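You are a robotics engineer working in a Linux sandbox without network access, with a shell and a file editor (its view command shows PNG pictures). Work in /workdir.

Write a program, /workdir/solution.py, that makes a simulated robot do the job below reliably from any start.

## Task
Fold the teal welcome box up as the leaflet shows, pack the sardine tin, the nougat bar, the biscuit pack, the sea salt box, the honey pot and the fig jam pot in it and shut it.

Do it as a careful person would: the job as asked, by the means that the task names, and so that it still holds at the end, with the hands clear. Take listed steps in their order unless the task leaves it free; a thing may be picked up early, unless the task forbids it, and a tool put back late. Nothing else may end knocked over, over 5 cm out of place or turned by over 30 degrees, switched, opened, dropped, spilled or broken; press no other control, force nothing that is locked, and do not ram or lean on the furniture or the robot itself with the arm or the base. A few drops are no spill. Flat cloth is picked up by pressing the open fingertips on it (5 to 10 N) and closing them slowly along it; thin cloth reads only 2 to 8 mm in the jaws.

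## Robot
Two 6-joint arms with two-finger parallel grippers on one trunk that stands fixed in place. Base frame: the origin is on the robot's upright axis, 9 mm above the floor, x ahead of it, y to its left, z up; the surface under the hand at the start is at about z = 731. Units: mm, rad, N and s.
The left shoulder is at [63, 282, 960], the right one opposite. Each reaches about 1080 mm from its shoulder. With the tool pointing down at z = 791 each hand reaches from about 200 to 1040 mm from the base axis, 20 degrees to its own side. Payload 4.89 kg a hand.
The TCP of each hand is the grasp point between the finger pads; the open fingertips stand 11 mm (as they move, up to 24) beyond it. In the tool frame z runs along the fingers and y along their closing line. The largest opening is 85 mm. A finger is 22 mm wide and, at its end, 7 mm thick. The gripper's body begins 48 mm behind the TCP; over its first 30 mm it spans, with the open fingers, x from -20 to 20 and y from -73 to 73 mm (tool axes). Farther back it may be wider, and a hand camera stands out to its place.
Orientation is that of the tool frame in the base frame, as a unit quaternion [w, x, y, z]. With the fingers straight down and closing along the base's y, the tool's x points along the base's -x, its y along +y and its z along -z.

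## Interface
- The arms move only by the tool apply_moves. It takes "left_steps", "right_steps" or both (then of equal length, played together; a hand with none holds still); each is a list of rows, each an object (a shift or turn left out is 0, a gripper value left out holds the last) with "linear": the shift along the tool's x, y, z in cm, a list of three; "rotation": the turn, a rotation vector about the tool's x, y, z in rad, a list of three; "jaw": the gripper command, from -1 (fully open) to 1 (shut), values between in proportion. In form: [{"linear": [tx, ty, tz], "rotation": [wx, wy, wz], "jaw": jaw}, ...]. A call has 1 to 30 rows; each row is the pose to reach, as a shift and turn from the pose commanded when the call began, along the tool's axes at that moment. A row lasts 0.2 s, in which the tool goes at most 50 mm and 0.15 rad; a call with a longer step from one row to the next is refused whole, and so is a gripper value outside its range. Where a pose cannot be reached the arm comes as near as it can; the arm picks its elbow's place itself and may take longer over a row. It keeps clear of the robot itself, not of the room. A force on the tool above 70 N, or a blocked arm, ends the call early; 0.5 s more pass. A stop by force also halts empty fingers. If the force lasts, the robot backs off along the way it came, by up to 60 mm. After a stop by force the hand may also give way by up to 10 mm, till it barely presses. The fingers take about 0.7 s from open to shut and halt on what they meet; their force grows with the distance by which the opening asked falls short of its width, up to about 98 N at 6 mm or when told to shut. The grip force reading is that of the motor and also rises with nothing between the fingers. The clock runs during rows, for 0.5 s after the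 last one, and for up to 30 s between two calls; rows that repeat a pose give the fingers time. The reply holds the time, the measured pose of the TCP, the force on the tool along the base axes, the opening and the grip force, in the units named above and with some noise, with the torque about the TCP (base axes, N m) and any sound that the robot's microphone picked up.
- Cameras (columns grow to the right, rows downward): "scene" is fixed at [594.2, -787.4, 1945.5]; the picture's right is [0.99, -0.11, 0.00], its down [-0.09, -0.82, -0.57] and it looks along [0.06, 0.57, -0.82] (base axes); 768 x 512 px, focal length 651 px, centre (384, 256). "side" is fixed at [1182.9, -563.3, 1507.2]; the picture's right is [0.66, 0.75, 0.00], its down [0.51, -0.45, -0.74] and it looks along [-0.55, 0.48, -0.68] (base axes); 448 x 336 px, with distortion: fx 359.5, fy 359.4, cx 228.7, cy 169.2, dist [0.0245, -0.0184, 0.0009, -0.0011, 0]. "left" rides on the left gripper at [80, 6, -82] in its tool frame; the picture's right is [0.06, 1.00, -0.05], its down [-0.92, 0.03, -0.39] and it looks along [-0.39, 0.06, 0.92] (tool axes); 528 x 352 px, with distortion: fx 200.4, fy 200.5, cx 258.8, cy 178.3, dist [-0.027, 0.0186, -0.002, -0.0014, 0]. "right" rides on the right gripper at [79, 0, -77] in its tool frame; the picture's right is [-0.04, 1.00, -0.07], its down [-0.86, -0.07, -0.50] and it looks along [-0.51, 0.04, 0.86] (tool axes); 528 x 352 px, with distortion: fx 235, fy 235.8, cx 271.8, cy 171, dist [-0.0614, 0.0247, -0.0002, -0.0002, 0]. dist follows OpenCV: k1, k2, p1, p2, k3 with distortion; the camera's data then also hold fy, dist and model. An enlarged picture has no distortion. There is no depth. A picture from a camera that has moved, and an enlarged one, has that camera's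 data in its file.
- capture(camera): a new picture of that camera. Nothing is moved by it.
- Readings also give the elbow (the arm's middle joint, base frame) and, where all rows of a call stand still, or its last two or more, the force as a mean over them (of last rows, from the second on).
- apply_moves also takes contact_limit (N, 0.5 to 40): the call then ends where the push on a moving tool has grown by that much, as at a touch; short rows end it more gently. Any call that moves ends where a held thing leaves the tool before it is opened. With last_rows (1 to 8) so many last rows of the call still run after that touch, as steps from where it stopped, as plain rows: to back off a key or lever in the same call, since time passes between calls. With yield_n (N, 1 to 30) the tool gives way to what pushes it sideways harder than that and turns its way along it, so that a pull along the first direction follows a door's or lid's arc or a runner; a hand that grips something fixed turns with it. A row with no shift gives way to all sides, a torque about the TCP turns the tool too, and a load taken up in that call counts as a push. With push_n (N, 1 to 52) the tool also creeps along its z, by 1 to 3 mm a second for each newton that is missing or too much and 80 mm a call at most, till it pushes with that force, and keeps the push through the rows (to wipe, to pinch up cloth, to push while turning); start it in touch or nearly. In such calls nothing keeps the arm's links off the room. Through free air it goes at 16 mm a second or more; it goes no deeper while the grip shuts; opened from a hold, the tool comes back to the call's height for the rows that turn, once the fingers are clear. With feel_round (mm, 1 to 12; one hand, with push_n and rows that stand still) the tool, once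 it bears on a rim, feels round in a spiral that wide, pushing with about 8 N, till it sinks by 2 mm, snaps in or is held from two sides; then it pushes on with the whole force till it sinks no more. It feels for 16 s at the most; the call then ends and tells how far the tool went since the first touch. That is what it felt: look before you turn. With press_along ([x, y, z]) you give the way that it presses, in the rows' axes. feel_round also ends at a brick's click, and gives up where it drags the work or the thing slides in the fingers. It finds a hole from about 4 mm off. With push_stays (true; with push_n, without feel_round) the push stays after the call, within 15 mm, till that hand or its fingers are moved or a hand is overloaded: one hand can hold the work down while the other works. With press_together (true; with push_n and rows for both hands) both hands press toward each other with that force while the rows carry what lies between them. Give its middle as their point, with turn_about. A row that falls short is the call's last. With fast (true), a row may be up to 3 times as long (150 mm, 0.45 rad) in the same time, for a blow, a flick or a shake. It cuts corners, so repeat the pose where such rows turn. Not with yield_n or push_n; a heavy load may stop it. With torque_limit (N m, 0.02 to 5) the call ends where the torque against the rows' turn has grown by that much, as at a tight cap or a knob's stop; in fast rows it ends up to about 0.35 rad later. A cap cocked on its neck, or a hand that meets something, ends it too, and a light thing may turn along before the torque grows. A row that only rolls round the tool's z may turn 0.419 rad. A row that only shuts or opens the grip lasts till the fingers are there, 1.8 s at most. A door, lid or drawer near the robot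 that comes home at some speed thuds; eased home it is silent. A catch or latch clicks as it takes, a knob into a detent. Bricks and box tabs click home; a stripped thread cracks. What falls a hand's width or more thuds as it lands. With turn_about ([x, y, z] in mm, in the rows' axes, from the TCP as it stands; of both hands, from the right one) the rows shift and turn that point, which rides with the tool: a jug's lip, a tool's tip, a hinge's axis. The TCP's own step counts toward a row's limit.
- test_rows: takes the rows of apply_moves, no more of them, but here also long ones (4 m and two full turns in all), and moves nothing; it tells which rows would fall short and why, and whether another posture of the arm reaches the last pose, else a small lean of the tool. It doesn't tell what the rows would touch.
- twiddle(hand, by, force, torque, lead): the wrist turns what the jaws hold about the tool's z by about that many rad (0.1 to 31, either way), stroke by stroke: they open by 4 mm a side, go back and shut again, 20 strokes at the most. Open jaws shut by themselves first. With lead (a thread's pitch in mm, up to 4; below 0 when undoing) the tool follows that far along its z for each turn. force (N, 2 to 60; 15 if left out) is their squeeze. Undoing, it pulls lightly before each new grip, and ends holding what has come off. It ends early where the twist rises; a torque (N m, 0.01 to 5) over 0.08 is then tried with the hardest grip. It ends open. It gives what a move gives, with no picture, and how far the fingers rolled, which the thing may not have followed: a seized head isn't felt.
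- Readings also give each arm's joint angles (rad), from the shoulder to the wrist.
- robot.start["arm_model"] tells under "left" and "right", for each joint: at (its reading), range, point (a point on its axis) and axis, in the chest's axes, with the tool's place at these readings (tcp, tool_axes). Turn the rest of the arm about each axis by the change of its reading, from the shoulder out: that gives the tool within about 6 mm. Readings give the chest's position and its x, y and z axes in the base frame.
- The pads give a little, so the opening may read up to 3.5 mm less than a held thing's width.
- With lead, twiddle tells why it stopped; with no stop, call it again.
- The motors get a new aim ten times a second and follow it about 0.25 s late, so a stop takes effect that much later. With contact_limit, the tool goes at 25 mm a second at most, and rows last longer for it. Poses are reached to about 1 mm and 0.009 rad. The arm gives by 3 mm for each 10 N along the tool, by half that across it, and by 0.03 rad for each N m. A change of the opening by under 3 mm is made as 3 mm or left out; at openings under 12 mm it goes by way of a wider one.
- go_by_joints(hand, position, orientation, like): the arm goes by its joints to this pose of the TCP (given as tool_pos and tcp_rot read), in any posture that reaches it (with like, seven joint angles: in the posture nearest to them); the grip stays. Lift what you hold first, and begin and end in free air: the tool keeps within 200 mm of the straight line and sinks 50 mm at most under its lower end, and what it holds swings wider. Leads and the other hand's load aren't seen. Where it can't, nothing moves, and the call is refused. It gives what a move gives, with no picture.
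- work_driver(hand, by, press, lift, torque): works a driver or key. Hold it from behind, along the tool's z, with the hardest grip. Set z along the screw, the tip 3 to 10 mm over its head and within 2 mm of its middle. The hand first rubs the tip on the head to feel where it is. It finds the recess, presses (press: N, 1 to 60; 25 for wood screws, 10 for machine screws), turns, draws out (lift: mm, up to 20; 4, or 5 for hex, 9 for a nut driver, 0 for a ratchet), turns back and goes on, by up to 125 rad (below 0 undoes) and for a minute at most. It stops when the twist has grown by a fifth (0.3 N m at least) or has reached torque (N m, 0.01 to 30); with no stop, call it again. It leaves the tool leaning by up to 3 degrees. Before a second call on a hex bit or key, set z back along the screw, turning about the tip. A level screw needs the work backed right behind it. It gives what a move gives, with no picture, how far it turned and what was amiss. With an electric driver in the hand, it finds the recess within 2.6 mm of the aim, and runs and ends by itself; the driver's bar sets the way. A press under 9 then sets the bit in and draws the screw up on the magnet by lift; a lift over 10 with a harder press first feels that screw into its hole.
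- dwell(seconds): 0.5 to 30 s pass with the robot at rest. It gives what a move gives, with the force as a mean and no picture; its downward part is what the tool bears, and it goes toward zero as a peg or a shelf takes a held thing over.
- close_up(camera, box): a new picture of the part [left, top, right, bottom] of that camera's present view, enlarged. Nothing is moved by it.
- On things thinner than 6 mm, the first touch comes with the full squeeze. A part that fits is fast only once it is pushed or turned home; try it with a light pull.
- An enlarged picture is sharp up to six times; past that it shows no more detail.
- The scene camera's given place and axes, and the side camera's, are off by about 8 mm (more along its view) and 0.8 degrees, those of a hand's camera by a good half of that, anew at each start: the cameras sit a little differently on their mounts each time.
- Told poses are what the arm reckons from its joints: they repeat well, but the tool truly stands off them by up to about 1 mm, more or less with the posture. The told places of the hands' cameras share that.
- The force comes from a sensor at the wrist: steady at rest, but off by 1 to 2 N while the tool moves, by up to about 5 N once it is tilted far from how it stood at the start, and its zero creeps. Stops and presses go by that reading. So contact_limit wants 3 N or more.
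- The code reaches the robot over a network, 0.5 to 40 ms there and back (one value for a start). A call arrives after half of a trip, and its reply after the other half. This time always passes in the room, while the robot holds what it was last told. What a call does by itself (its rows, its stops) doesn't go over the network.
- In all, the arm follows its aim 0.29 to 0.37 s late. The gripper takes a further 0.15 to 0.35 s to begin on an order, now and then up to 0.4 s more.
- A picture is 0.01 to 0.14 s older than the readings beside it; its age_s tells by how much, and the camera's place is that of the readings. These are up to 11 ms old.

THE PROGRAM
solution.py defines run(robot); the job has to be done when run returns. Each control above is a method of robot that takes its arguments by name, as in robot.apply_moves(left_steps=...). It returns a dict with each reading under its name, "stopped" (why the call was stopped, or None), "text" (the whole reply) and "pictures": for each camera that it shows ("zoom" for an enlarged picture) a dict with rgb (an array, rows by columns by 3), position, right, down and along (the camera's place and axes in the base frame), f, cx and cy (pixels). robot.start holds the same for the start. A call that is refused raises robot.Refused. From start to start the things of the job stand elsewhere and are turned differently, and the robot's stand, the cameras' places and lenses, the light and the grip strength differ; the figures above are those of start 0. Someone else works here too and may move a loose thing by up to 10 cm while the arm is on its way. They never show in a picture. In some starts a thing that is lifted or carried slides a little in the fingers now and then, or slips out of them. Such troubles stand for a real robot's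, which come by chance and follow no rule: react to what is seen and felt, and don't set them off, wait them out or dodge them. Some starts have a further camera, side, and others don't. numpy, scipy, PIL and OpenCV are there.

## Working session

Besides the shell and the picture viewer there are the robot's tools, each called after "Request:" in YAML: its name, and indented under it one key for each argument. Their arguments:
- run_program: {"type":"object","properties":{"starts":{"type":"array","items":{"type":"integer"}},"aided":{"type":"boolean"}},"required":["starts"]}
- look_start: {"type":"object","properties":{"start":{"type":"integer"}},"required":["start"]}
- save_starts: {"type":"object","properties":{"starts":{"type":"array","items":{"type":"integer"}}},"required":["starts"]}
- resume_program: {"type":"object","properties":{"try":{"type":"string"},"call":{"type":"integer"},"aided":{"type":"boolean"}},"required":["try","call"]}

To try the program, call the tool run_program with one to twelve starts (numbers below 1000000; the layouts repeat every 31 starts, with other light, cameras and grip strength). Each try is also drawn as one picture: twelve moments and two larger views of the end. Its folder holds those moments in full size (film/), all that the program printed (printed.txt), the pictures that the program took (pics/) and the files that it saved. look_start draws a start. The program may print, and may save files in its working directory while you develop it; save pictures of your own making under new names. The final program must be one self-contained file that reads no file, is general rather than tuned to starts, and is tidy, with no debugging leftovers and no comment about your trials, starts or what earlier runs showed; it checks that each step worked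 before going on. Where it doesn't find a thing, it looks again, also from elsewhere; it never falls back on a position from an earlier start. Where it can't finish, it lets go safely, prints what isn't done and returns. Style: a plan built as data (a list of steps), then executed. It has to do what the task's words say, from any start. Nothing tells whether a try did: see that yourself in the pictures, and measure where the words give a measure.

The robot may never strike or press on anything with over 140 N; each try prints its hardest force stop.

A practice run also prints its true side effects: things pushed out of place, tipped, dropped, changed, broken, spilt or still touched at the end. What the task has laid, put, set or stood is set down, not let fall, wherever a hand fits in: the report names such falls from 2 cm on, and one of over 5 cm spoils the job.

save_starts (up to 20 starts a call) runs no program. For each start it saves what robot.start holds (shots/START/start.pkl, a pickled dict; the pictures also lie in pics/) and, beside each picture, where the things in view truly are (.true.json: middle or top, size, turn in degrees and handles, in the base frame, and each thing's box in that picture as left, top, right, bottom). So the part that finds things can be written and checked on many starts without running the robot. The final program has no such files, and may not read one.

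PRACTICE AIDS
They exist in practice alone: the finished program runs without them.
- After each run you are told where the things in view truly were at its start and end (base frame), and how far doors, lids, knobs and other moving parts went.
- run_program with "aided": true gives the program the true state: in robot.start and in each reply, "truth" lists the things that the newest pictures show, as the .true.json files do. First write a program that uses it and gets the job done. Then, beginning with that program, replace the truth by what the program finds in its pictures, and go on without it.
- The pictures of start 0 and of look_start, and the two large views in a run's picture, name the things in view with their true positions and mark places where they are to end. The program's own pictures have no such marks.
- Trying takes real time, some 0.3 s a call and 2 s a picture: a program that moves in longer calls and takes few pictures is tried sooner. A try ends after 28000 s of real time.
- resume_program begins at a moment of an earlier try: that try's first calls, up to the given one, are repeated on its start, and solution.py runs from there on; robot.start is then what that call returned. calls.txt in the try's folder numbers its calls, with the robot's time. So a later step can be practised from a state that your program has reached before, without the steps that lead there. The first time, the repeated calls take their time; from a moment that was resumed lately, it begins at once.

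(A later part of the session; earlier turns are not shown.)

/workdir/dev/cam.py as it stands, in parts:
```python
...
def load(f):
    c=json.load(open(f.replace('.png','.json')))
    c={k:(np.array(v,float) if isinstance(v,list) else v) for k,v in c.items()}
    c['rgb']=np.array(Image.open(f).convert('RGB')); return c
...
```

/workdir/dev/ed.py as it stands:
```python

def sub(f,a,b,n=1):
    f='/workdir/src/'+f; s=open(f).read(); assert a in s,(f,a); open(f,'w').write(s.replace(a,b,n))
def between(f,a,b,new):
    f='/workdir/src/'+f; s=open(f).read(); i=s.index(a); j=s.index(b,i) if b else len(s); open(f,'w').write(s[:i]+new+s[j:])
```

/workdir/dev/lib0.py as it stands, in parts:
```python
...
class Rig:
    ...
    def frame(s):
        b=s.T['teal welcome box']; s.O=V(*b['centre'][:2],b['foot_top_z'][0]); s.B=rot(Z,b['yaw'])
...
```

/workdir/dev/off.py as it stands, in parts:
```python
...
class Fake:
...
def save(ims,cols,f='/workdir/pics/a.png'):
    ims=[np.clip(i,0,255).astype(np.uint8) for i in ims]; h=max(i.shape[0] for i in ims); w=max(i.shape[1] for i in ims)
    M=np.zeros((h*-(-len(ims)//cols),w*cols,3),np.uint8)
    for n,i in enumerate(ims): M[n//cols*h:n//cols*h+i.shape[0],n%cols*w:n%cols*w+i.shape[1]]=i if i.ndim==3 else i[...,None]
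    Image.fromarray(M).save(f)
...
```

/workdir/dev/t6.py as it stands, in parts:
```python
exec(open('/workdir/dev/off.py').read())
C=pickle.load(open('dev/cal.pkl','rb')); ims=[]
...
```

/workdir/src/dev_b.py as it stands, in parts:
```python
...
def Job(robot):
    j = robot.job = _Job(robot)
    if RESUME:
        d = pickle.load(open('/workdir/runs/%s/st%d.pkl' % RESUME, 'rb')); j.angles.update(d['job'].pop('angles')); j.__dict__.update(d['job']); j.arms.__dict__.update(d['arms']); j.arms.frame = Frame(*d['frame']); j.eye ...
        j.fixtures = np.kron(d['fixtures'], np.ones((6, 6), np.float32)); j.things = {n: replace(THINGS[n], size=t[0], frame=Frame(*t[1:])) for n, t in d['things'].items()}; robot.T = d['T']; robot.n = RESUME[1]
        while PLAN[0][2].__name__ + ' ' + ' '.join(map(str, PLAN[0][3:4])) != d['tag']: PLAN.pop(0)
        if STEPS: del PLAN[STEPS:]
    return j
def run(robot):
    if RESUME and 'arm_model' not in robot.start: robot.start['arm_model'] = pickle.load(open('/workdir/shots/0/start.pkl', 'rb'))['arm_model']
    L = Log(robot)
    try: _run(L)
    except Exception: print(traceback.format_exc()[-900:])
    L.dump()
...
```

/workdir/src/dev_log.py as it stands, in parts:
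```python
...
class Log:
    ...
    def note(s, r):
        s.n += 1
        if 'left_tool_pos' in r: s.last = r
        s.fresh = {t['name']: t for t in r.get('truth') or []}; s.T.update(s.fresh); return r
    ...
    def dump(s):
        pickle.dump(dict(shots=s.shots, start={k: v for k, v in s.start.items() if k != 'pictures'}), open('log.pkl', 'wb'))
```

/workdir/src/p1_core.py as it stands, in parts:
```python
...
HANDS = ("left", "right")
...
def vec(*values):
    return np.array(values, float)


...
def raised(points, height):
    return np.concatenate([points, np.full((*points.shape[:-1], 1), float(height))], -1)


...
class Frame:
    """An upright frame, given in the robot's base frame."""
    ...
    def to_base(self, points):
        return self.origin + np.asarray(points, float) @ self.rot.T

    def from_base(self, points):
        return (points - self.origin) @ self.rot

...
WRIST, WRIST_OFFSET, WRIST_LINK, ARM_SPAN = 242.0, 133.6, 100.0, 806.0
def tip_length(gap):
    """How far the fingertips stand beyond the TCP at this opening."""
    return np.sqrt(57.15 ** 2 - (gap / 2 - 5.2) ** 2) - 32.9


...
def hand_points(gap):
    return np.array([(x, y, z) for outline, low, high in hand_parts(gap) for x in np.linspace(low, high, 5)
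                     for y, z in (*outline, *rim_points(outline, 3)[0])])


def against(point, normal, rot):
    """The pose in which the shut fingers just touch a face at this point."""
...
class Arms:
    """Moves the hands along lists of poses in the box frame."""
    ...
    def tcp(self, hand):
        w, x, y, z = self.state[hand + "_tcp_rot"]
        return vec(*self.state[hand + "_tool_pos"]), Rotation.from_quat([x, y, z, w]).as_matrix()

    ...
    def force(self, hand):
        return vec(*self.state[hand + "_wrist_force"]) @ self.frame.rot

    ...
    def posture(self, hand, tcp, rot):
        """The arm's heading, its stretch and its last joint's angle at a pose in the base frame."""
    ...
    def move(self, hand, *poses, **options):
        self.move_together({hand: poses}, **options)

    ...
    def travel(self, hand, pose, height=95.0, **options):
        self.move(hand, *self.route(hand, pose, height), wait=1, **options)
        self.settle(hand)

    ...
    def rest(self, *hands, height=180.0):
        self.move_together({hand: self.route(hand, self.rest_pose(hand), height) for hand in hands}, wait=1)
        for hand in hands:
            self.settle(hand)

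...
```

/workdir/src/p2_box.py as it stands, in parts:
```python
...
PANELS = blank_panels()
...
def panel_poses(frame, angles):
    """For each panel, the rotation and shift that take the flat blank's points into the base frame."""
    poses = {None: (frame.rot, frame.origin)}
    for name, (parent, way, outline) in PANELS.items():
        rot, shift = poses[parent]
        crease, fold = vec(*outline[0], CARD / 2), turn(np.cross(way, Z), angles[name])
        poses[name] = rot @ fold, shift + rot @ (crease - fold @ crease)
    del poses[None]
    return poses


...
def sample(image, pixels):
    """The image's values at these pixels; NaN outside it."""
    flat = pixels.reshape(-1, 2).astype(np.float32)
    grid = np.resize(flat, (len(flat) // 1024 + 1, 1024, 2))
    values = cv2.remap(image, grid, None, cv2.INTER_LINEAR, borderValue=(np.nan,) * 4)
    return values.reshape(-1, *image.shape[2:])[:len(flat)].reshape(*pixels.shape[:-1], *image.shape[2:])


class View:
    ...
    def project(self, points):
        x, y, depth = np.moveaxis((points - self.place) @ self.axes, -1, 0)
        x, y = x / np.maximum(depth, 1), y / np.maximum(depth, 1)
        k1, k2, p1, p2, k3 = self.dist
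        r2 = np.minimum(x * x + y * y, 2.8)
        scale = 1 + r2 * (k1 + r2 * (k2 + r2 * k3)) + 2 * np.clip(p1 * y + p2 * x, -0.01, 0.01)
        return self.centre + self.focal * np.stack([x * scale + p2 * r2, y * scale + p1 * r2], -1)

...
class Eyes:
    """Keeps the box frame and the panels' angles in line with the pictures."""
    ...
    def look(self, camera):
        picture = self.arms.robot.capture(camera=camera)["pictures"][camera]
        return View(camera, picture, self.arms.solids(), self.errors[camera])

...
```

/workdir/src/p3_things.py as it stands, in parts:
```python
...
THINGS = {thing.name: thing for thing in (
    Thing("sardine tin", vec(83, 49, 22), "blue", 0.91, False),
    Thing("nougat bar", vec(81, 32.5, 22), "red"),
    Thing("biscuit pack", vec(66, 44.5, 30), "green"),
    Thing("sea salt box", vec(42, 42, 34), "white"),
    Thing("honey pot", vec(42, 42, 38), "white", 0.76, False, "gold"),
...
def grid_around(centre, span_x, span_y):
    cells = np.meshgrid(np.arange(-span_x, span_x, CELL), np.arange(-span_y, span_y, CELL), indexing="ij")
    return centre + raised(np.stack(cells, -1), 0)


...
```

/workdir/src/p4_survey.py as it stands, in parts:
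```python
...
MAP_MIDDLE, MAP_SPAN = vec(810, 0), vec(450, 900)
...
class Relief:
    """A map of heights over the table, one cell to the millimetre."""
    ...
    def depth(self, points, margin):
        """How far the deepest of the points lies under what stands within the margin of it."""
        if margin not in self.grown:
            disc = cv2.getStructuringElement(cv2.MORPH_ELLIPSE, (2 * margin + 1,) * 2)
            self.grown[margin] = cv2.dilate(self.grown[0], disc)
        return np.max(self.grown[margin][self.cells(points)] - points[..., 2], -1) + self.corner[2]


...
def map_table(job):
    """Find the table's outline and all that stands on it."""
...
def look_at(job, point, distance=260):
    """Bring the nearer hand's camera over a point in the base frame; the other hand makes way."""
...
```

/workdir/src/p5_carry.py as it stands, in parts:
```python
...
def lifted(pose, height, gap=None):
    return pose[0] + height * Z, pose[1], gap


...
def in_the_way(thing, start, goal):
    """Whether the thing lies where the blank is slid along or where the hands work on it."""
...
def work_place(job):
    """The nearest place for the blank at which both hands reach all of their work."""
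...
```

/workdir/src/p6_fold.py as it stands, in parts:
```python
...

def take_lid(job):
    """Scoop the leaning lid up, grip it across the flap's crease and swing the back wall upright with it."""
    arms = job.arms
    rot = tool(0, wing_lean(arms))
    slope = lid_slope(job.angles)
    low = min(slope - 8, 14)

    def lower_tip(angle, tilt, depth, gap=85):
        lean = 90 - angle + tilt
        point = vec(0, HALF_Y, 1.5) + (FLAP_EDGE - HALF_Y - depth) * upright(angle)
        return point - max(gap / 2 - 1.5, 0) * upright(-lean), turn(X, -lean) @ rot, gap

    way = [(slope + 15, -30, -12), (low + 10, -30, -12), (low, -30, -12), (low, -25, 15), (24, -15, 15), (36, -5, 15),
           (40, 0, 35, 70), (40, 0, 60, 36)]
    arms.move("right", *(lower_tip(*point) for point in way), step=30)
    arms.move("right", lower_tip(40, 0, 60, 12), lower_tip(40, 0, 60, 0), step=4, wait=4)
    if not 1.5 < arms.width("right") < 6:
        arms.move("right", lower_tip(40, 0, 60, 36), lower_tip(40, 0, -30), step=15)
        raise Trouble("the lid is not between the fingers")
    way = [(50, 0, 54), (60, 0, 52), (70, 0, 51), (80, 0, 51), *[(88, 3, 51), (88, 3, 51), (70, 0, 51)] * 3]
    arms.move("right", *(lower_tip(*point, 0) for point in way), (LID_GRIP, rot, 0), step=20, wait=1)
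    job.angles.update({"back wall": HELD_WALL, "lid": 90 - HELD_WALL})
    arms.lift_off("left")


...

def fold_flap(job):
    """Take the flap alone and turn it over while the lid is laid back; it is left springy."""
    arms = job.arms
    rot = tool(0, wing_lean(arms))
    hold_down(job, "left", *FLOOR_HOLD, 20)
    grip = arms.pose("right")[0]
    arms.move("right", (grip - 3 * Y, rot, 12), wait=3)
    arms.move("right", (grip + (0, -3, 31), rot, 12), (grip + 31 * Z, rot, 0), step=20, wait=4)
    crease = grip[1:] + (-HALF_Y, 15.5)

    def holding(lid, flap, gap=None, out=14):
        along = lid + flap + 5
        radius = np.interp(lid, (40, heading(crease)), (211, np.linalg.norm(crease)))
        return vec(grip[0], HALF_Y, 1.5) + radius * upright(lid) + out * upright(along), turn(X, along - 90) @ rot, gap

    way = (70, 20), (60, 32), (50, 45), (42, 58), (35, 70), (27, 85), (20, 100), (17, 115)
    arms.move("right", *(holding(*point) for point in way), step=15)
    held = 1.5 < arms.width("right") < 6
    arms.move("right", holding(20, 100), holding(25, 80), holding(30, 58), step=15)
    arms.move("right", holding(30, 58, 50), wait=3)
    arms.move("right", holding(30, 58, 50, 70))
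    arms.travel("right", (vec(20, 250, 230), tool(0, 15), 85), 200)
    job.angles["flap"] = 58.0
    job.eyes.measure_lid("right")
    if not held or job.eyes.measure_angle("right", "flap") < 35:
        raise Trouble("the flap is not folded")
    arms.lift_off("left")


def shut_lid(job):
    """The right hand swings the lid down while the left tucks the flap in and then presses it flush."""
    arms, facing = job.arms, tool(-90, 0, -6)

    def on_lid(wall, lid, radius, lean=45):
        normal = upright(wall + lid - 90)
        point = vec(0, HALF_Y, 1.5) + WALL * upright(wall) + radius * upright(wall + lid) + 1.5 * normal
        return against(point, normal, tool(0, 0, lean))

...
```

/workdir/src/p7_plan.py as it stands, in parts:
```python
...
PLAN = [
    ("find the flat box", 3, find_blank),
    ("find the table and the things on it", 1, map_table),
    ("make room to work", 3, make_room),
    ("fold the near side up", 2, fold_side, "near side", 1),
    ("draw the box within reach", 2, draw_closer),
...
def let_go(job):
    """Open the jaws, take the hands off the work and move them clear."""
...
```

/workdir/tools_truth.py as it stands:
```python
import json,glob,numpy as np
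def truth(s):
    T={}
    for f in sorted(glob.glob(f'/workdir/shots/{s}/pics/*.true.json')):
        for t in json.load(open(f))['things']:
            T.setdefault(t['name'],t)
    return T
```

Request:
run_program:
  starts: [13,19,29,3]
  aided: true

```text
start 13: the program ran to its end; ended at 51 s after 22 calls; force stops 0; side effects: none; picture: runs/044_start13/film.png
truly, at the start (base frame, mm): teal welcome box middle [711.0, 33.0, 740.0], turned -177.0 degrees; sardine tin middle [1054.0, -274.0, 750.0], turned 179.0 degrees; teal welcome box inside top [712.0, 31.0, 741.0], turned -177.0 degrees; nougat bar middle [750.0, 278.0, 749.0], turned 88.0 degrees; biscuit pack middle [780.0, -466.0, 753.0], turned 120.0 degrees; sea salt box middle [948.0, -241.0, 756.0], turned -77.0 degrees; honey pot middle [706.0, 401.0, 758.0], turned 107.0 degrees; fig jam pot middle [630.0, 349.0, 758.0], turned -138.0 degrees; teal welcome box inner wall middle [702.0, 199.0, 740.0], turned to -0.0 degrees (shut 90.0, open 0.0); teal welcome box wall top middle [704.0, 172.0, 740.0], turned to -0.0 degrees (shut 90.0, open 0.0); teal welcome box front wall middle [705.0, 144.0, 740.0], turned to -0.0 degrees (shut 90.0, open 0.0); teal welcome box right front ear middle [584.0, 139.0, 740.0], turned to -0.0 degrees (shut 90.0, open 0.0); teal welcome box left front ear middle [826.0, 152.0, 740.0], turned to -0.0 degrees (shut 90.0, open 0.0); teal welcome box right side middle [590.0, 26.0, 740.0], turned to -0.0 degrees (shut 90.0, open 0.0); tennis ball middle [895.0, 422.0, 775.0], turned -29.0 degrees; teal welcome box left side middle [832.0, 40.0, 740.0], turned to 0.0 degrees (shut 90.0, open 0.0)
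truly, at the end (base frame, mm): teal welcome box middle [712.0, 33.0, 740.0], turned -177.0 degrees; sardine tin middle [1054.0, -274.0, 750.0], turned 179.0 degrees; teal welcome box inside top [712.0, 31.0, 741.0], turned -177.0 degrees; nougat bar middle [750.0, 278.0, 749.0], turned 88.0 degrees; biscuit pack middle [780.0, -466.0, 753.0], turned 120.0 degrees; sea salt box middle [948.0, -241.0, 756.0], turned -77.0 degrees; honey pot middle [706.0, 401.0, 758.0], turned 107.0 degrees; fig jam pot middle [630.0, 349.0, 758.0], turned -138.0 degrees; teal welcome box lid flap middle [729.0, -285.0, 740.0], turned to -0.0 degrees (shut 90.0, open 0.0); teal welcome box right lid wing middle [613.0, -193.0, 740.0], turned to 0.0 degrees (shut 90.0, open 0.0); teal welcome box inner wall middle [702.0, 199.0, 740.0], turned to -0.0 degrees (shut 90.0, open 0.0); teal welcome box wall top middle [704.0, 172.0, 740.0], turned to -0.0 degrees (shut 90.0, open 0.0); teal welcome box lid middle [723.0, -184.0, 740.0], turned to -0.0 degrees (shut 90.0, open 0.0); tennis ball middle [895.0, 422.0, 775.0], turned -29.0 degrees
truly, parts that move: teal welcome box inner wall turns from 90 (shut) to 0 (open) degrees: -0 at the start, -0 to -0 on the way, -0 at the end; teal welcome box wall top turns from 90 (shut) to 0 (open) degrees: -0 at the start, -0 to -0 on the way, -0 at the end; teal welcome box front wall turns from 90 (shut) to 0 (open) degrees: -0 at the start, -0 to -0 on the way, -0 at the end; teal welcome box right front ear turns from 90 (shut) to 0 (open) degrees: -0 at the start, -0 to -0 on the way, -0 at the end; teal welcome box left front ear turns from 90 (shut) to 0 (open) degrees: -0 at the start, -0 to -0 on the way, -0 at the end; teal welcome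 box right side turns from 90 (shut) to 0 (open) degrees: -0 at the start, -0 to -0 on the way, 0 at the end; teal welcome box left side turns from 90 (shut) to 0 (open) degrees: 0 at the start, 0 to 0 on the way, 0 at the end; teal welcome box lid flap turns from 90 (shut) to 0 (open) degrees: 0 at the start, 0 to 0 on the way, -0 at the end
c0 t45 find_blank   |  e0,-0,0
c21 t45 make_room   |  e0,-0,0
 'things', 'fixtures')}, fixtures=job.fixtures[::6, ::6], things={n: (t.size, t.frame.origin, t.frame.yaw) for n, t in job.things.items()},
                  ~~~~~~~~~~~^^^^^^^^^^^^^^^^^^^^^^^^^^^^^^^^^^^^^^^^^^^^^^^^^^^^^^^^^^^^^^^^^^^^^^^^^^^^^^^^^^^^^^^^^^^^^^^^^^^^^^^^^^^^^^^^^^^^^^^^^^^^^^^^^^^^^^^^^^^^^^^^^^^^^^^^^^^^^^^^^^^^^^^^^^^^^^^^^^^^^^^^^^^^^^^^^^^^^^^^^^^^^^^^^^^^^^^^^^^^^^^^^
        arms={k: v for k, v in A.__dict__.items() if k not in ('robot', 'state', 'frame')}, frame=(A.frame.origin, A.frame.yaw), errors=job.eyes.errors, T=L.T, tag=L.tag), open('st%d.pkl' % L.n, 'wb'))
        ^^^^^^^^^^^^^^^^^^^^^^^^^^^^^^^^^^^^^^^^^^^^^^^^^^^^^^^^^^^^^^^^^^^^^^^^^^^^^^^^^^^^^^^^^^^^^^^^^^^^^^^^^^^^^^^^^^^^^^^^^^^^^^^^^^^^^^^^^^^^^^^^^^^^^^^^^^^^^^^^^^^^^^^^^^^^^^^^^^^^^^^^^^^^^^^^^
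_pickle.PicklingError: Can't pickle <class '<run_path>.Frame'>: import of module '<run_path>' failed

start 19: the program ran to its end; ended at 78 s after 35 calls; force stops 0; side effects: none; picture: runs/044_start19/film.png
truly, at the start (base frame, mm): teal welcome box middle [816.0, -23.0, 741.0], turned 178.0 degrees; sardine tin middle [754.0, -429.0, 750.0], turned 56.0 degrees; teal welcome box inside top [816.0, -25.0, 743.0], turned 178.0 degrees; nougat bar middle [852.0, 351.0, 751.0], turned -97.0 degrees; biscuit pack middle [971.0, -387.0, 754.0], turned -66.0 degrees; sea salt box middle [784.0, 457.0, 758.0], turned -87.0 degrees; honey pot middle [1078.0, -278.0, 758.0], turned 135.0 degrees; fig jam pot middle [912.0, 477.0, 758.0], turned -153.0 degrees; teal welcome box right lid wing middle [697.0, -240.0, 741.0], turned to 0.0 degrees (shut 90.0, open 0.0); teal welcome box right back ear middle [691.0, -130.0, 741.0], turned to 0.0 degrees (shut 90.0, open 0.0); teal welcome box lid flap middle [804.0, -342.0, 741.0], turned to 0.0 degrees (shut 90.0, open 0.0); teal welcome box lid middle [808.0, -241.0, 741.0], turned to 0.0 degrees (shut 90.0, open 0.0); teal welcome box back wall middle [812.0, -135.0, 741.0], turned to -0.0 degrees (shut 90.0, open 0.0); teal welcome box right side middle [695.0, -19.0, 741.0], turned to 0.0 degrees (shut 90.0, open 0.0); teal welcome box right front ear middle [699.0, 93.0, 741.0], turned to -0.0 degrees (shut 90.0, open 0.0); teal welcome box left lid wing middle [919.0, -248.0, 741.0], turned to 0.0 degrees (shut 90.0, open 0.0)
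truly, at the end (base frame, mm): teal welcome box middle [816.0, -23.0, 741.0], turned 178.0 degrees; sardine tin middle [754.0, -444.0, 750.0], turned -2.0 degrees; teal welcome box inside top [816.0, -25.0, 743.0], turned 178.0 degrees; nougat bar middle [852.0, 351.0, 751.0], turned -97.0 degrees; biscuit pack middle [971.0, -387.0, 754.0], turned -66.0 degrees; sea salt box middle [784.0, 457.0, 758.0], turned -87.0 degrees; honey pot middle [1078.0, -278.0, 758.0], turned 135.0 degrees; fig jam pot middle [912.0, 477.0, 758.0], turned -153.0 degrees; teal welcome box lid flap middle [804.0, -342.0, 741.0], turned to -0.0 degrees (shut 90.0, open 0.0); teal welcome box lid middle [808.0, -241.0, 741.0], turned to -0.0 degrees (shut 90.0, open 0.0); teal welcome box right lid wing middle [697.0, -240.0, 741.0], turned to 0.0 degrees (shut 90.0, open 0.0); teal welcome box left lid wing middle [919.0, -248.0, 741.0], turned to 0.0 degrees (shut 90.0, open 0.0); teal welcome box back wall middle [812.0, -135.0, 741.0], turned to 0.0 degrees (shut 90.0, open 0.0); teal welcome box right back ear middle [691.0, -130.0, 741.0], turned to 0.0 degrees (shut 90.0, open 0.0); teal welcome box left back ear middle [933.0, -138.0, 741.0], turned to 0.0 degrees (shut 90.0, open 0.0); teal welcome box right side middle [695.0, -19.0, 741.0], turned to 0.0 degrees (shut 90.0, open 0.0)
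truly, parts that move: teal welcome box right lid wing turns from 90 (shut) to 0 (open) degrees: 0 at the start, 0 to 0 on the way, 0 at the end; teal welcome box right back ear turns from 90 (shut) to 0 (open) degrees: 0 at the start, 0 to 0 on the way, 0 at the end; teal welcome box lid flap turns from 90 (shut) to 0 (open) degrees: 0 at the start, 0 to 0 on the way, -0 at the end; teal welcome box lid turns from 90 (shut) to 0 (open) degrees: 0 at the start, 0 to 0 on the way, -0 at the end; teal welcome box back wall turns from 90 (shut) to 0 (open) degrees: -0 at the start, -0 to -0 on the way, 0 at the end; teal welcome box right side turns from 90 (shut) to 0 (open) degrees: 0 at the start, 0 to 0 on the way, 0 at the end; teal welcome box right front ear turns from 90 (shut) to 0 (open) degrees: -0 at the start, -0 to -0 on the way, -0 at the end; teal welcome box left lid wing turns from 90 (shut) to 0 (open) degrees: 0 at the start, 0 to 0 on the way, 0 at the end
c0 t44 find_blank   |  e-0,1,-0
c21 t78 make_room   |  e-0,1,-0
 'things', 'fixtures')}, fixtures=job.fixtures[::6, ::6], things={n: (t.size, t.frame.origin, t.frame.yaw) for n, t in job.things.items()},
                  ~~~~~~~~~~~^^^^^^^^^^^^^^^^^^^^^^^^^^^^^^^^^^^^^^^^^^^^^^^^^^^^^^^^^^^^^^^^^^^^^^^^^^^^^^^^^^^^^^^^^^^^^^^^^^^^^^^^^^^^^^^^^^^^^^^^^^^^^^^^^^^^^^^^^^^^^^^^^^^^^^^^^^^^^^^^^^^^^^^^^^^^^^^^^^^^^^^^^^^^^^^^^^^^^^^^^^^^^^^^^^^^^^^^^^^^^^^^^
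        arms={k: v for k, v in A.__dict__.items() if k not in ('robot', 'state', 'frame')}, frame=(A.frame.origin, A.frame.yaw), errors=job.eyes.errors, T=L.T, tag=L.tag), open('st%d.pkl' % L.n, 'wb'))
        ^^^^^^^^^^^^^^^^^^^^^^^^^^^^^^^^^^^^^^^^^^^^^^^^^^^^^^^^^^^^^^^^^^^^^^^^^^^^^^^^^^^^^^^^^^^^^^^^^^^^^^^^^^^^^^^^^^^^^^^^^^^^^^^^^^^^^^^^^^^^^^^^^^^^^^^^^^^^^^^^^^^^^^^^^^^^^^^^^^^^^^^^^^^^^^^^^
_pickle.PicklingError: Can't pickle <class '<run_path>.Frame'>: import of module '<run_path>' failed

start 29: the program ran to its end; ended at 53 s after 23 calls; force stops 0; side effects: none; picture: runs/044_start29/film.png
truly, at the start (base frame, mm): teal welcome box middle [826.0, -82.0, 741.0], turned 136.0 degrees; sardine tin middle [749.0, -461.0, 750.0], turned 32.0 degrees; teal welcome box inside top [824.0, -83.0, 742.0], turned 136.0 degrees; nougat bar middle [659.0, -557.0, 751.0], turned 23.0 degrees; biscuit pack middle [801.0, 197.0, 755.0], turned 145.0 degrees; sea salt box middle [861.0, 263.0, 755.0], turned -89.0 degrees; honey pot middle [1051.0, 257.0, 758.0], turned 176.0 degrees; fig jam pot middle [750.0, -650.0, 758.0], turned 122.0 degrees; teal welcome box lid flap middle [604.0, -311.0, 741.0], turned to 0.0 degrees (shut 90.0, open 0.0); teal welcome box right lid wing middle [592.0, -163.0, 741.0], turned to 0.0 degrees (shut 90.0, open 0.0); teal welcome box lid middle [674.0, -238.0, 741.0], turned to 0.0 degrees (shut 90.0, open 0.0); teal welcome box left lid wing middle [752.0, -317.0, 741.0], turned to 0.0 degrees (shut 90.0, open 0.0); teal welcome box right back ear middle [662.0, -77.0, 741.0], turned to 0.0 degrees (shut 90.0, open 0.0); teal welcome box right side middle [739.0, 2.0, 741.0], turned to 0.0 degrees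 (shut 90.0, open 0.0); teal welcome box back wall middle [748.0, -162.0, 741.0], turned to -0.0 degrees (shut 90.0, open 0.0); teal welcome box right front ear middle [817.0, 83.0, 741.0], turned to -0.0 degrees (shut 90.0, open 0.0)
truly, at the end (base frame, mm): teal welcome box middle [826.0, -82.0, 741.0], turned 136.0 degrees; sardine tin middle [749.0, -461.0, 750.0], turned 32.0 degrees; teal welcome box inside top [824.0, -83.0, 742.0], turned 136.0 degrees; nougat bar middle [659.0, -557.0, 751.0], turned 23.0 degrees; biscuit pack middle [801.0, 197.0, 755.0], turned 145.0 degrees; sea salt box middle [861.0, 263.0, 755.0], turned -89.0 degrees; honey pot middle [1051.0, 257.0, 758.0], turned 176.0 degrees; fig jam pot middle [750.0, -650.0, 758.0], turned 122.0 degrees; teal welcome box lid flap middle [604.0, -311.0, 741.0], turned to -0.0 degrees (shut 90.0, open 0.0); teal welcome box left lid wing middle [752.0, -317.0, 741.0], turned to 0.0 degrees (shut 90.0, open 0.0); teal welcome box lid middle [674.0, -238.0, 741.0], turned to -0.0 degrees (shut 90.0, open 0.0); teal welcome box right lid wing middle [592.0, -163.0, 741.0], turned to 0.0 degrees (shut 90.0, open 0.0)
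truly, parts that move: teal welcome box lid flap turns from 90 (shut) to 0 (open) degrees: 0 at the start, 0 to 0 on the way, -0 at the end; teal welcome box right lid wing turns from 90 (shut) to 0 (open) degrees: 0 at the start, 0 to 0 on the way, 0 at the end; teal welcome box lid turns from 90 (shut) to 0 (open) degrees: 0 at the start, 0 to 0 on the way, -0 at the end; teal welcome box left lid wing turns from 90 (shut) to 0 (open) degrees: 0 at the start, 0 to 0 on the way, 0 at the end; teal welcome box right back ear turns from 90 (shut) to 0 (open) degrees: 0 at the start, 0 to 0 on the way, 0 at the end; teal welcome box right side turns from 90 (shut) to 0 (open) degrees: 0 at the start, 0 to 0 on the way, 0 at the end; teal welcome box back wall turns from 90 (shut) to 0 (open) degrees: -0 at the start, -0 to -0 on the way, 0 at the end; teal welcome box right front ear turns from 90 (shut) to 0 (open) degrees: -0 at the start, -0 to -0 on the way, -0 at the end
c0 t46 find_blank   |  e1,1,-0
c22 t46 make_room   |  e1,1,-0
 'things', 'fixtures')}, fixtures=job.fixtures[::6, ::6], things={n: (t.size, t.frame.origin, t.frame.yaw) for n, t in job.things.items()},
                  ~~~~~~~~~~~^^^^^^^^^^^^^^^^^^^^^^^^^^^^^^^^^^^^^^^^^^^^^^^^^^^^^^^^^^^^^^^^^^^^^^^^^^^^^^^^^^^^^^^^^^^^^^^^^^^^^^^^^^^^^^^^^^^^^^^^^^^^^^^^^^^^^^^^^^^^^^^^^^^^^^^^^^^^^^^^^^^^^^^^^^^^^^^^^^^^^^^^^^^^^^^^^^^^^^^^^^^^^^^^^^^^^^^^^^^^^^^^^
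        arms={k: v for k, v in A.__dict__.items() if k not in ('robot', 'state', 'frame')}, frame=(A.frame.origin, A.frame.yaw), errors=job.eyes.errors, T=L.T, tag=L.tag), open('st%d.pkl' % L.n, 'wb'))
        ^^^^^^^^^^^^^^^^^^^^^^^^^^^^^^^^^^^^^^^^^^^^^^^^^^^^^^^^^^^^^^^^^^^^^^^^^^^^^^^^^^^^^^^^^^^^^^^^^^^^^^^^^^^^^^^^^^^^^^^^^^^^^^^^^^^^^^^^^^^^^^^^^^^^^^^^^^^^^^^^^^^^^^^^^^^^^^^^^^^^^^^^^^^^^^^^^
_pickle.PicklingError: Can't pickle <class '<run_path>.Frame'>: import of module '<run_path>' failed

start 3: the program ran to its end; ended at 51 s after 22 calls; force stops 0; side effects: none; picture: runs/044_start3/film.png
truly, at the start (base frame, mm): teal welcome box middle [773.0, 15.0, 735.0], turned 176.0 degrees; sardine tin middle [731.0, 343.0, 744.0], turned -148.0 degrees; teal welcome box inside top [773.0, 14.0, 736.0], turned 176.0 degrees; nougat bar middle [684.0, -384.0, 744.0], turned 159.0 degrees; biscuit pack middle [628.0, -458.0, 748.0], turned -87.0 degrees; sea salt box middle [874.0, -385.0, 750.0], turned 2.0 degrees; honey pot middle [627.0, 311.0, 752.0], turned 121.0 degrees; fig jam pot middle [748.0, 432.0, 752.0], turned 50.0 degrees; teal welcome box right front ear middle [661.0, 137.0, 735.0], turned to -0.0 degrees (shut 90.0, open 0.0); teal welcome box inner wall middle [786.0, 181.0, 735.0], turned to -0.0 degrees (shut 90.0, open 0.0); teal welcome box wall top middle [784.0, 154.0, 735.0], turned to -0.0 degrees (shut 90.0, open 0.0); teal welcome box front wall middle [782.0, 126.0, 735.0], turned to -0.0 degrees (shut 90.0, open 0.0); teal welcome box lid flap middle [749.0, -303.0, 735.0], turned to 0.0 degrees (shut 90.0, open 0.0); teal welcome box right side middle [652.0, 25.0, 735.0], turned to 0.0 degrees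 (shut 90.0, open 0.0); teal welcome box right lid wing middle [646.0, -196.0, 735.0], turned to 0.0 degrees (shut 90.0, open 0.0); teal welcome box lid middle [757.0, -201.0, 735.0], turned to 0.0 degrees (shut 90.0, open 0.0)
truly, at the end (base frame, mm): teal welcome box middle [773.0, 15.0, 735.0], turned 176.0 degrees; sardine tin middle [731.0, 343.0, 744.0], turned -148.0 degrees; teal welcome box inside top [773.0, 14.0, 736.0], turned 176.0 degrees; nougat bar middle [684.0, -384.0, 744.0], turned 159.0 degrees; biscuit pack middle [628.0, -458.0, 748.0], turned -87.0 degrees; sea salt box middle [874.0, -385.0, 750.0], turned 2.0 degrees; honey pot middle [627.0, 311.0, 752.0], turned 121.0 degrees; fig jam pot middle [748.0, 432.0, 752.0], turned 50.0 degrees; teal welcome box lid flap middle [749.0, -303.0, 735.0], turned to -0.0 degrees (shut 90.0, open 0.0); teal welcome box right lid wing middle [646.0, -196.0, 735.0], turned to 0.0 degrees (shut 90.0, open 0.0)
truly, parts that move: teal welcome box right front ear turns from 90 (shut) to 0 (open) degrees: -0 at the start, -0 to -0 on the way, -0 at the end; teal welcome box inner wall turns from 90 (shut) to 0 (open) degrees: -0 at the start, -0 to -0 on the way, -0 at the end; teal welcome box wall top turns from 90 (shut) to 0 (open) degrees: -0 at the start, -0 to -0 on the way, -0 at the end; teal welcome box front wall turns from 90 (shut) to 0 (open) degrees: -0 at the start, -0 to -0 on the way, -0 at the end; teal welcome box lid flap turns from 90 (shut) to 0 (open) degrees: 0 at the start, 0 to 0 on the way, -0 at the end; teal welcome box right side turns from 90 (shut) to 0 (open) degrees: 0 at the start, 0 to 0 on the way, 0 at the end; teal welcome box right lid wing turns from 90 (shut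) to 0 (open) degrees: 0 at the start, 0 to 0 on the way, 0 at the end; teal welcome box lid turns from 90 (shut) to 0 (open) degrees: 0 at the start, 0 to 0 on the way, -0 at the end
c0 t45 find_blank   |  e-0,-0,-1
c21 t45 make_room   |  e-0,-0,-1
 'things', 'fixtures')}, fixtures=job.fixtures[::6, ::6], things={n: (t.size, t.frame.origin, t.frame.yaw) for n, t in job.things.items()},
                  ~~~~~~~~~~~^^^^^^^^^^^^^^^^^^^^^^^^^^^^^^^^^^^^^^^^^^^^^^^^^^^^^^^^^^^^^^^^^^^^^^^^^^^^^^^^^^^^^^^^^^^^^^^^^^^^^^^^^^^^^^^^^^^^^^^^^^^^^^^^^^^^^^^^^^^^^^^^^^^^^^^^^^^^^^^^^^^^^^^^^^^^^^^^^^^^^^^^^^^^^^^^^^^^^^^^^^^^^^^^^^^^^^^^^^^^^^^^^
        arms={k: v for k, v in A.__dict__.items() if k not in ('robot', 'state', 'frame')}, frame=(A.frame.origin, A.frame.yaw), errors=job.eyes.errors, T=L.T, tag=L.tag), open('st%d.pkl' % L.n, 'wb'))
        ^^^^^^^^^^^^^^^^^^^^^^^^^^^^^^^^^^^^^^^^^^^^^^^^^^^^^^^^^^^^^^^^^^^^^^^^^^^^^^^^^^^^^^^^^^^^^^^^^^^^^^^^^^^^^^^^^^^^^^^^^^^^^^^^^^^^^^^^^^^^^^^^^^^^^^^^^^^^^^^^^^^^^^^^^^^^^^^^^^^^^^^^^^^^^^^^^
_pickle.PicklingError: Can't pickle <class '<run_path>.Frame'>: import of module '<run_path>' failed
```

```bash
cd /workdir && python3 - <<'E'
exec(open('/workdir/dev/ed.py').read())
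sub('dev_b.py',"'things', 'fixtures')}, fixtures","'things', 'fixtures', 'work_place')}, wp=job.work_place and (job.work_place.origin, job.work_place.yaw), fixtures")
sub('dev_b.py',"j.arms.frame = Frame(*d['frame']);","j.arms.frame = Frame(*d['frame']); j.work_place = d['wp'] and Frame(*d['wp']);")
sub('dev_b.py',"print(traceback.format_exc()[-900:])","print('\\n'.join(l[:130] for l in traceback.format_exc().splitlines() if '^^' not in l)[-600:])")
E
cat > dev/dry.py <<'E'
exec(open('/workdir/dev/off.py').read())
from scipy.spatial import cKDTree
C=pickle.load(open('/workdir/dev/cal.pkl','rb'))
class Mock:
    Refused=KeyError
    def __init__(s,n): s.start=Fake(n).start; s.st=dict(s.start); s.t=0; s.notes={}; s.tag=''
    def capture(s,camera): return s.start
    def note(s,k,v): k=s.tag+':'+k; s.notes[k]=max(s.notes.get(k,-1e9),v)
    def apply_moves(s,left_steps=None,right_steps=None,**o):
        A=j.arms; st=dict(s.st); S={'left':left_steps,'right':right_steps}; n=len(left_steps or right_steps); assert 1<=n<=30; s.t+=0.2*n+0.5
        base={h:A.tcp(h) for h in HANDS}; cur=dict(base)
        for i in range(n):
            for h in HANDS:
                if S[h]:
                    r=S[h][i]; p=base[h][0]+base[h][1]@vec(*r['linear'])*10; R=base[h][1]@Rotation.from_rotvec(r['rotation']).as_matrix()
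                    assert np.linalg.norm(p-cur[h][0])<50.01 and Rotation.from_matrix(cur[h][1].T@R).magnitude()<.1501
                    cur[h]=p,R
                    if 'jaw' in r: st[h+'_width']=(1-r['jaw'])*42.5
                    _,sr,roll=A.posture(h,p,R)
                    if sr>ARM_SPAN+4: s.note(h[0]+'far',sr-ARM_SPAN)
                    if abs(roll)>170: s.note(h[0]+'roll',abs(roll))
            P={h:hand_points(round(st[h+'_width']))[::3]@cur[h][1].T+cur[h][0]+tip_length(st[h+'_width'])*cur[h][1][:,2] for h in HANDS}
            if np.linalg.norm(cur['left'][0]-cur['right'][0])<300:
                d=cKDTree(P['left']).query(P['right'])[0].min()
                if d<20: s.note('hands',20-d)
            if s.rel:
                for h in HANDS:
                    Q=P[h][P[h][:,2]>A.frame.origin[2]+4]
                    if S[h] and s.rel.depth(Q,0)>0: s.note(h[0]+'hit',s.rel.depth(Q,0))
        for h in HANDS:
            x,y,z,w=Rotation.from_matrix(cur[h][1]).as_quat(); st[h+'_tool_pos']=cur[h][0]; st[h+'_tcp_rot']=[w,x,y,z]
        if s.tag.startswith(('take_lid','fold_flap')): st['right_width']=max(st['right_width'],3)
        st['stopped']=None; st['text']='heard: click, click' if s.tag.startswith('roll') else ''; s.st=st; return st
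def touch(self,hand,place,rot): self.travel(hand,against(vec(*place,3),Z,rot)); return self.force(hand)-50*Z
Arms.touch=touch
Eyes.track_box=lambda *a,**k:None
Eyes.look=lambda s,c,look=Eyes.look:look(s,c) if not j.views else j.views[0]
def choose(s,view,panel,ranges): s.angles.update({k:{'lid':91 if 'shut' in R.tag else 8,'back wall':25,'front wall':43,'flap':90 if 'shut' in R.tag else 58}.get(k,88) for k in ranges})
Eyes.choose=choose
def squeeze(arms,hand,pose,width): arms.move(hand,lifted(pose,0,width)); return True
_fit,_fn=fit_thing,find_near
for n in map(int,sys.argv[1:]):
    R=Mock(n); R.rel=None; j=Job(R); j.eyes.errors=C[n][2]; j.arms.frame=Frame(*C[n][:2]); j.views=[j.eyes.look(c) for c in j.eyes.errors]; T=truth(n%31)
    def find_near(job,name,p,*a): job.things[name]=replace(THINGS[name],frame=Frame(vec(*T[name]['centre'][:2],j.arms.frame.origin[2]),T[name]['yaw'])); return True
    fit_thing=_fit; map_table(j); j.arms.rest(*HANDS); j.look=lambda c:j.views[0]
    def find_near(job,name,p,*a): return look_at(job,p+20*Z)
    fit_thing=lambda v,t:(replace(t,size=t.size.copy()),1)
    exec(open('/workdir/dev/dry_extra.py').read())
    try:
        for _,_,action,*a in PLAN[2:]:
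            R.tag=action.__name__+''.join(' '+str(x) for x in a[:1])
            R.rel=Relief(j.fixtures,j.arms.frame,None,[t for t in j.things.values() if action.__name__ not in ('pack','make_room','shut_lid')]); action(j,*a)
        let_go(j)
    except Trouble as e: print('FAIL',R.tag,e)
    print(n,'t%d'%R.t,'; '.join('%s%.0f'%kv for kv in R.notes.items()),flush=True)
E
touch dev/dry_extra.py; cat > dev/dry.sh <<'E'
cd /workdir; export OMP_NUM_THREADS=1; python3 dev/dry.py $(seq 0 15) > /tmp/d1.txt 2>&1 & python3 dev/dry.py $(seq 16 30) > /tmp/d2.txt 2>&1; wait; cat /tmp/d1.txt /tmp/d2.txt
E
time bash dev/dry.sh
```

```text
0 t458 fold_ear far back ear:hands14; fold_ear near back ear:hands11; raise_back:rfar60; take_lid:rfar62; fold_wing far wing:hands17; fold_wing near wing:hands17; shut_lid:rfar110; shut_lid:hands2
FAIL fold_ear far front ear the left hand cannot reach its work
1 t71 
FAIL take_lid the left hand cannot reach its work
2 t188 fold_ear far back ear:hands11; fold_ear near back ear:hands11
3 t455 fold_ear far back ear:hands11; fold_ear near back ear:hands11; fold_wing far wing:hands17; fold_wing near wing:hands17; shut_lid:hands2
4 t452 fold_ear far back ear:hands11; fold_ear near back ear:hands11; fold_wing far wing:hands17; fold_wing near wing:hands17; shut_lid:hands2
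5 t459 fold_ear far back ear:hands11; fold_ear near back ear:hands11; fold_wing far wing:lfar21; fold_wing far wing:hands18; fold_wing near wing:hands18; shut_lid:hands2
6 t442 fold_ear far back ear:hands14; fold_ear near back ear:hands11; fold_wing far wing:hands17; fold_wing near wing:hands17; shut_lid:hands2
7 t467 fold_ear far back ear:hands13; fold_ear near back ear:hands11; fold_wing far wing:hands17; fold_wing near wing:hands17; shut_lid:hands2
8 t450 fold_ear far back ear:hands16; fold_ear near back ear:hands11; fold_wing far wing:hands17; fold_wing near wing:hands17; shut_lid:hands2
9 t461 fold_ear far back ear:hands11; fold_ear near back ear:hands11; fold_wing far wing:hands19; fold_wing near wing:hands17; shut_lid:hands19
10 t468 fold_ear far back ear:hands12; fold_ear near back ear:hands11; fold_wing far wing:hands17; fold_wing near wing:hands17; shut_lid:hands2
11 t443 fold_ear far back ear:hands11; fold_ear near back ear:hands11; fold_wing far wing:hands17; fold_wing near wing:hands17; shut_lid:hands2
12 t456 roll_front:lfar8; fold_ear far back ear:hands11; fold_ear near back ear:hands11; fold_wing far wing:lfar23; fold_wing far wing:hands19; fold_wing near wing:lfar9; fold_wing near wing:hands18; shut_lid:hands2; shut_lid:lfar18
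13 t470 fold_ear far back ear:hands11; fold_ear near back ear:hands11; fold_wing far wing:hands17; fold_wing near wing:hands17; shut_lid:hands2
14 t450 fold_ear far back ear:hands13; fold_ear near back ear:hands11; fold_wing far wing:hands17; fold_wing near wing:hands17; shut_lid:hands2
15 t467 fold_ear far back ear:hands15; fold_ear near back ear:hands11; fold_wing far wing:hands17; fold_wing near wing:hands17; shut_lid:hands2
16 t486 fold_side near side:hands19; fold_ear far back ear:hands11; fold_ear near back ear:hands11; fold_wing far wing:hands19; fold_wing near wing:hands18; shut_lid:hands19
17 t451 fold_ear far back ear:hands14; fold_ear near back ear:hands11; fold_wing far wing:hands17; fold_wing near wing:hands17; shut_lid:hands2
18 t450 fold_ear far back ear:hands11; fold_ear near back ear:hands11; fold_wing far wing:hands17; fold_wing far wing:lfar14; fold_wing near wing:hands17; shut_lid:hands2
19 t471 fold_ear far back ear:hands11; fold_ear near back ear:hands11; fold_wing far wing:hands19; fold_wing near wing:hands19; shut_lid:hands19; shut_lid:lfar7
20 t464 fold_ear far back ear:hands14; fold_ear near back ear:hands11; raise_back:rfar5; fold_wing far wing:hands17; fold_wing near wing:hands17; shut_lid:hands2
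21 t462 roll_front:lfar10; fold_ear far back ear:hands11; fold_ear near back ear:hands11; fold_wing far wing:lfar34; fold_wing far wing:hands17; fold_wing near wing:lfar17; fold_wing near wing:hands18; shut_lid:hands2; shut_lid:lfar17
FAIL take_lid the left hand cannot reach its work
22 t187 roll_front:lfar9; fold_ear far back ear:hands11; fold_ear near back ear:hands11
23 t487 fold_ear far back ear:hands14; fold_ear near back ear:hands11; raise_back:rfar58; take_lid:rfar44; fold_wing far wing:hands17; fold_wing near wing:hands17; shut_lid:rfar106; shut_lid:hands2
FAIL fold_ear far back ear the right hand cannot reach its work
24 t159 
25 t449 fold_ear far back ear:hands11; fold_ear near back ear:hands11; fold_wing far wing:hands17; fold_wing near wing:hands17; shut_lid:hands2
26 t453 fold_ear far back ear:hands14; fold_ear near back ear:hands11; raise_back:rfar13; fold_wing far wing:hands17; fold_wing near wing:hands17; fold_flap:rfar7; shut_lid:rfar11; shut_lid:hands2
FAIL fold_ear far front ear the left hand cannot reach its work
27 t71 
28 t450 draw_closer:hands16; fold_side far side:hands7; fold_ear far back ear:hands16; fold_ear near back ear:hands11; fold_wing far wing:hands17; fold_wing near wing:hands17; shut_lid:hands2
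29 t473 roll_front:lfar32; fold_ear far back ear:hands11; fold_ear near back ear:hands11; fold_wing far wing:hands20; fold_wing far wing:lfar11; fold_wing near wing:hands19; shut_lid:hands19; shut_lid:lfar46
30 t458 fold_ear far back ear:hands11; fold_ear near back ear:hands11; fold_wing far wing:hands19; fold_wing near wing:hands18; shut_lid:hands19
real	4m56.044s
user	9m17.202s
sys	0m0.504s
```

```bash
cd /workdir && python3 - <<'E'
s=open('dev/dry.py').read()
s=s.replace("def note(s,k,v): k=s.tag+':'+k; s.notes[k]=max(s.notes.get(k,-1e9),v)","def note(s,k,v):\n        k=s.tag+':'+k; s.notes[k]=max(s.notes.get(k,(-1e9,'')),(v,''.join(str(j.arms.frame.from_base(s.cur[h][0]+22*s.cur[h][1][:,2]).round().astype(int).tolist()).replace(' ','') for h in HANDS if k.split(':')[1][0] in ('h',h[0]))))")
s=s.replace("cur=dict(base)","s.cur=cur=dict(base)").replace("'%s%.0f'%kv for kv in R.notes.items()","'%s%.0f%s'%(k,*v) for k,v in R.notes.items()")
s=s.replace("fit_thing=_fit; map_table(j);","""fit_thing=_fit; import os
    if not os.path.exists(f'/tmp/map{n}.pkl'): map_table(j); pickle.dump((j.things,j.fixtures,j.table_outline,j.table_points),open(f'/tmp/map{n}.pkl','wb'))
    j.things,j.fixtures,j.table_outline,j.table_points=pickle.load(open(f'/tmp/map{n}.pkl','rb'));""")
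s=s.replace("d=cKDTree(P['left']).query(P['right'])[0].min()","d=cKDTree(P['left']).query(P['right'],distance_upper_bound=21)[0].min()").replace("if d<20: s.note('hands',20-d)","if d<12: s.note('hands',-d)")
open('dev/dry.py','w').write(s)
E
cat > dev/wp.py <<'E'
exec(open('/workdir/dev/off.py').read())
import os
C=pickle.load(open('/workdir/dev/cal.pkl','rb')); ims=[]
for n in map(int,sys.argv[1:]):
    j=Job(Fake(n)); j.eyes.errors=C[n][2]; j.arms.frame=F=Frame(*C[n][:2]); j.views=[j.eyes.look(c) for c in j.eyes.errors]; T=truth(n%31)
    def find_near(job,name,p,*a): job.things[name]=replace(THINGS[name],frame=Frame(vec(*T[name]['centre'][:2],j.arms.frame.origin[2]),T[name]['yaw'])); return True
    if not os.path.exists(f'/tmp/map{n}.pkl'): map_table(j); pickle.dump((j.things,j.fixtures,j.table_outline,j.table_points),open(f'/tmp/map{n}.pkl','wb'))
    j.things,j.fixtures,j.table_outline,j.table_points=pickle.load(open(f'/tmp/map{n}.pkl','rb'))
    G=grid_around(vec(*MAP_MIDDLE,F.origin[2]),*MAP_SPAN); px=lambda p:((p[:,:2]-G[0,0,:2])/3)[:,::-1].astype(np.int32)
    im=np.nan_to_num(sample(j.views[2].rgb,j.views[2].project(G))); fx=j.fixtures[::3,::3]; im[fx>0]=im[fx>0]*.4+np.stack([fx[fx>0]*.7,0*fx[fx>0],150-fx[fx>0]*.7],-1); cv2.polylines(im,[px(j.table_outline)],True,(0,255,0),2)
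    t0=time.time()
    try:
        g=work_place(j); print(n,F.origin[:2].round(),round(F.yaw),'->',F.from_base(g.origin)[:2].round(),round(g.yaw-F.yaw),'=',g.origin[:2].round(),round(g.yaw),'moves',sum(in_the_way(t,F,g) for t in j.things.values()),'%.0fs'%(time.time()-t0))
        for _,_,o in PANELS.values(): cv2.polylines(im,[px(g.to_base(raised(o,0)))],True,(255,255,255))
    except Trouble as e: print(n,F.origin[:2].round(),round(F.yaw),e)
    im=im[::-1,::-1][10:-20,70:-30].copy(); cv2.putText(im,str(n),(3,20),0,.7,(255,255,0),2); ims.append(im)
save([cv2.resize(i,None,fx=.55,fy=.55,interpolation=cv2.INTER_AREA) for i in ims],5)
E
export OMP_NUM_THREADS=1; python3 dev/wp.py $(seq 0 15) > /tmp/w1 & python3 dev/wp.py $(seq 16 30) > /tmp/w2; wait; cat /tmp/w1 /tmp/w2; python3 dev/dry.py 13 16 28 29
```

```text
0 [733. 119.] 213 -> [ 0. 10.] 0 = [738. 110.] 213 moves 0 0s
1 [831. -93.] 147 -> [30. 40.] 0 = [ 784. -110.] 147 moves 0 0s
2 [ 808. -144.] 156 -> [30. -0.] 0 = [ 781. -132.] 156 moves 0 0s
3 [776.  19.] 175 -> [ 50. -10.] 0 = [727.  33.] 175 moves 0 0s
4 [763.  85.] 171 -> [20. -0.] 0 = [743.  88.] 171 moves 0 0s
5 [798.  40.] 168 -> [20. 10.] -16 = [776.  34.] 152 moves 0 0s
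6 [721. 179.] 194 -> [0. 0.] 0 = [721. 179.] 194 moves 1 0s
7 [766. 132.] 192 -> [  0. -10.] 0 = [764. 142.] 192 moves 1 0s
8 [767.  95.] 166 -> [10. -0.] 12 = [758.  97.] 178 moves 0 0s
9 [775.  14.] 174 -> [30. 30.] 0 = [742. -13.] 174 moves 0 0s
10 [759.  12.] 180 -> [ 10. -50.] 0 = [749.  62.] 180 moves 1 2s
11 [722.  47.] 161 -> [0. 0.] 0 = [722.  47.] 161 moves 0 0s
12 [790.  26.] 163 -> [ 0. 20.] -16 = [784.   7.] 147 moves 0 0s
13 [711.  33.] 183 -> [-0. 10.] 8 = [712.  23.] 191 moves 0 0s
14 [747. 108.] 184 -> [  0. -10.] 0 = [747. 118.] 184 moves 0 0s
15 [798.  73.] 186 -> [ 30. -20.] 0 = [766.  90.] 186 moves 1 1s
16 [ 735. -134.] 176 -> [20. -0.] 4 = [ 715. -132.] 180 moves 1 1s
17 [780. 129.] 184 -> [  0. -10.] 0 = [779. 139.] 184 moves 0 0s
18 [777. 163.] 161 -> [20. 20.] 0 = [752. 151.] 161 moves 0 0s
19 [816. -26.] 178 -> [20.  0.] -24 = [796. -25.] 154 moves 0 3s
20 [783. 138.] 194 -> [ 20. -20.] 4 = [759. 152.] 198 moves 0 0s
21 [787.  37.] 150 -> [0. 0.] -4 = [787.  37.] 146 moves 0 0s
22 [822. -70.] 154 -> [10. 10.] 0 = [809. -75.] 154 moves 0 0s
23 [791.  17.] 191 -> [0. 0.] 16 = [791.  17.] 207 moves 1 1s
24 [814. 168.] 176 -> [20. 10.] 20 = [793. 159.] 196 moves 1 2s
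25 [708.  35.] 185 -> [0. 0.] 0 = [708.  35.] 185 moves 1 0s
26 [773. 157.] 194 -> [ 20. -10.] 8 = [751. 162.] 202 moves 0 0s
27 [ 730. -184.] 159 -> [0. 0.] -16 = [ 730. -184.] 143 moves 0 0s
28 [760. 238.] 172 -> [30. 70.] 4 = [721. 173.] 176 moves 0 1s
29 [831. -80.] 136 -> [30. 10.] 12 = [802. -66.] 148 moves 0 0s
30 [779. -50.] 175 -> [20. 20.] 0 = [758. -68.] 175 moves 0 0s
13 t470 fold_ear far back ear:hands-9[0,-42,7][-63,65,19]; fold_ear near back ear:hands-9[0,-42,7][63,65,19]; fold_wing far wing:hands-3[-132,146,182][0,113,191]; fold_wing near wing:hands-3[132,146,196][0,113,191]
16 t486 fold_side near side:hands-1[63,-330,243][91,-257,65]; fold_ear far back ear:hands-9[0,-42,7][-63,65,19]; fold_ear near back ear:hands-9[0,-42,7][63,65,19]; fold_wing far wing:hands-1[-127,97,166][1,113,191]; fold_wing near wing:hands-2[134,131,174][1,113,191]; shut_lid:hands-1[-16,-111,149][-11,-5,172]
28 t450 draw_closer:hands-4[49,-15,124][-53,104,152]; fold_ear far back ear:hands-4[0,-42,7][-76,55,19]; fold_ear near back ear:hands-9[0,-42,7][63,65,19]; fold_wing far wing:hands-3[-132,146,182][0,113,191]; fold_wing near wing:hands-3[132,146,196][0,113,191]
29 t473 roll_front:lfar32[0,-173,109]; fold_ear far back ear:hands-9[0,-42,7][-63,65,19]; fold_ear near back ear:hands-9[0,-42,7][63,65,19]; fold_wing far wing:hands-0[-131,139,174][1,113,191]; fold_wing far wing:lfar11[-146,4,195]; fold_wing near wing:hands-1[133,146,203][1,113,191]; shut_lid:hands-1[-27,-94,168][-7,-10,172]; shut_lid:lfar46[0,-260,222]
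```

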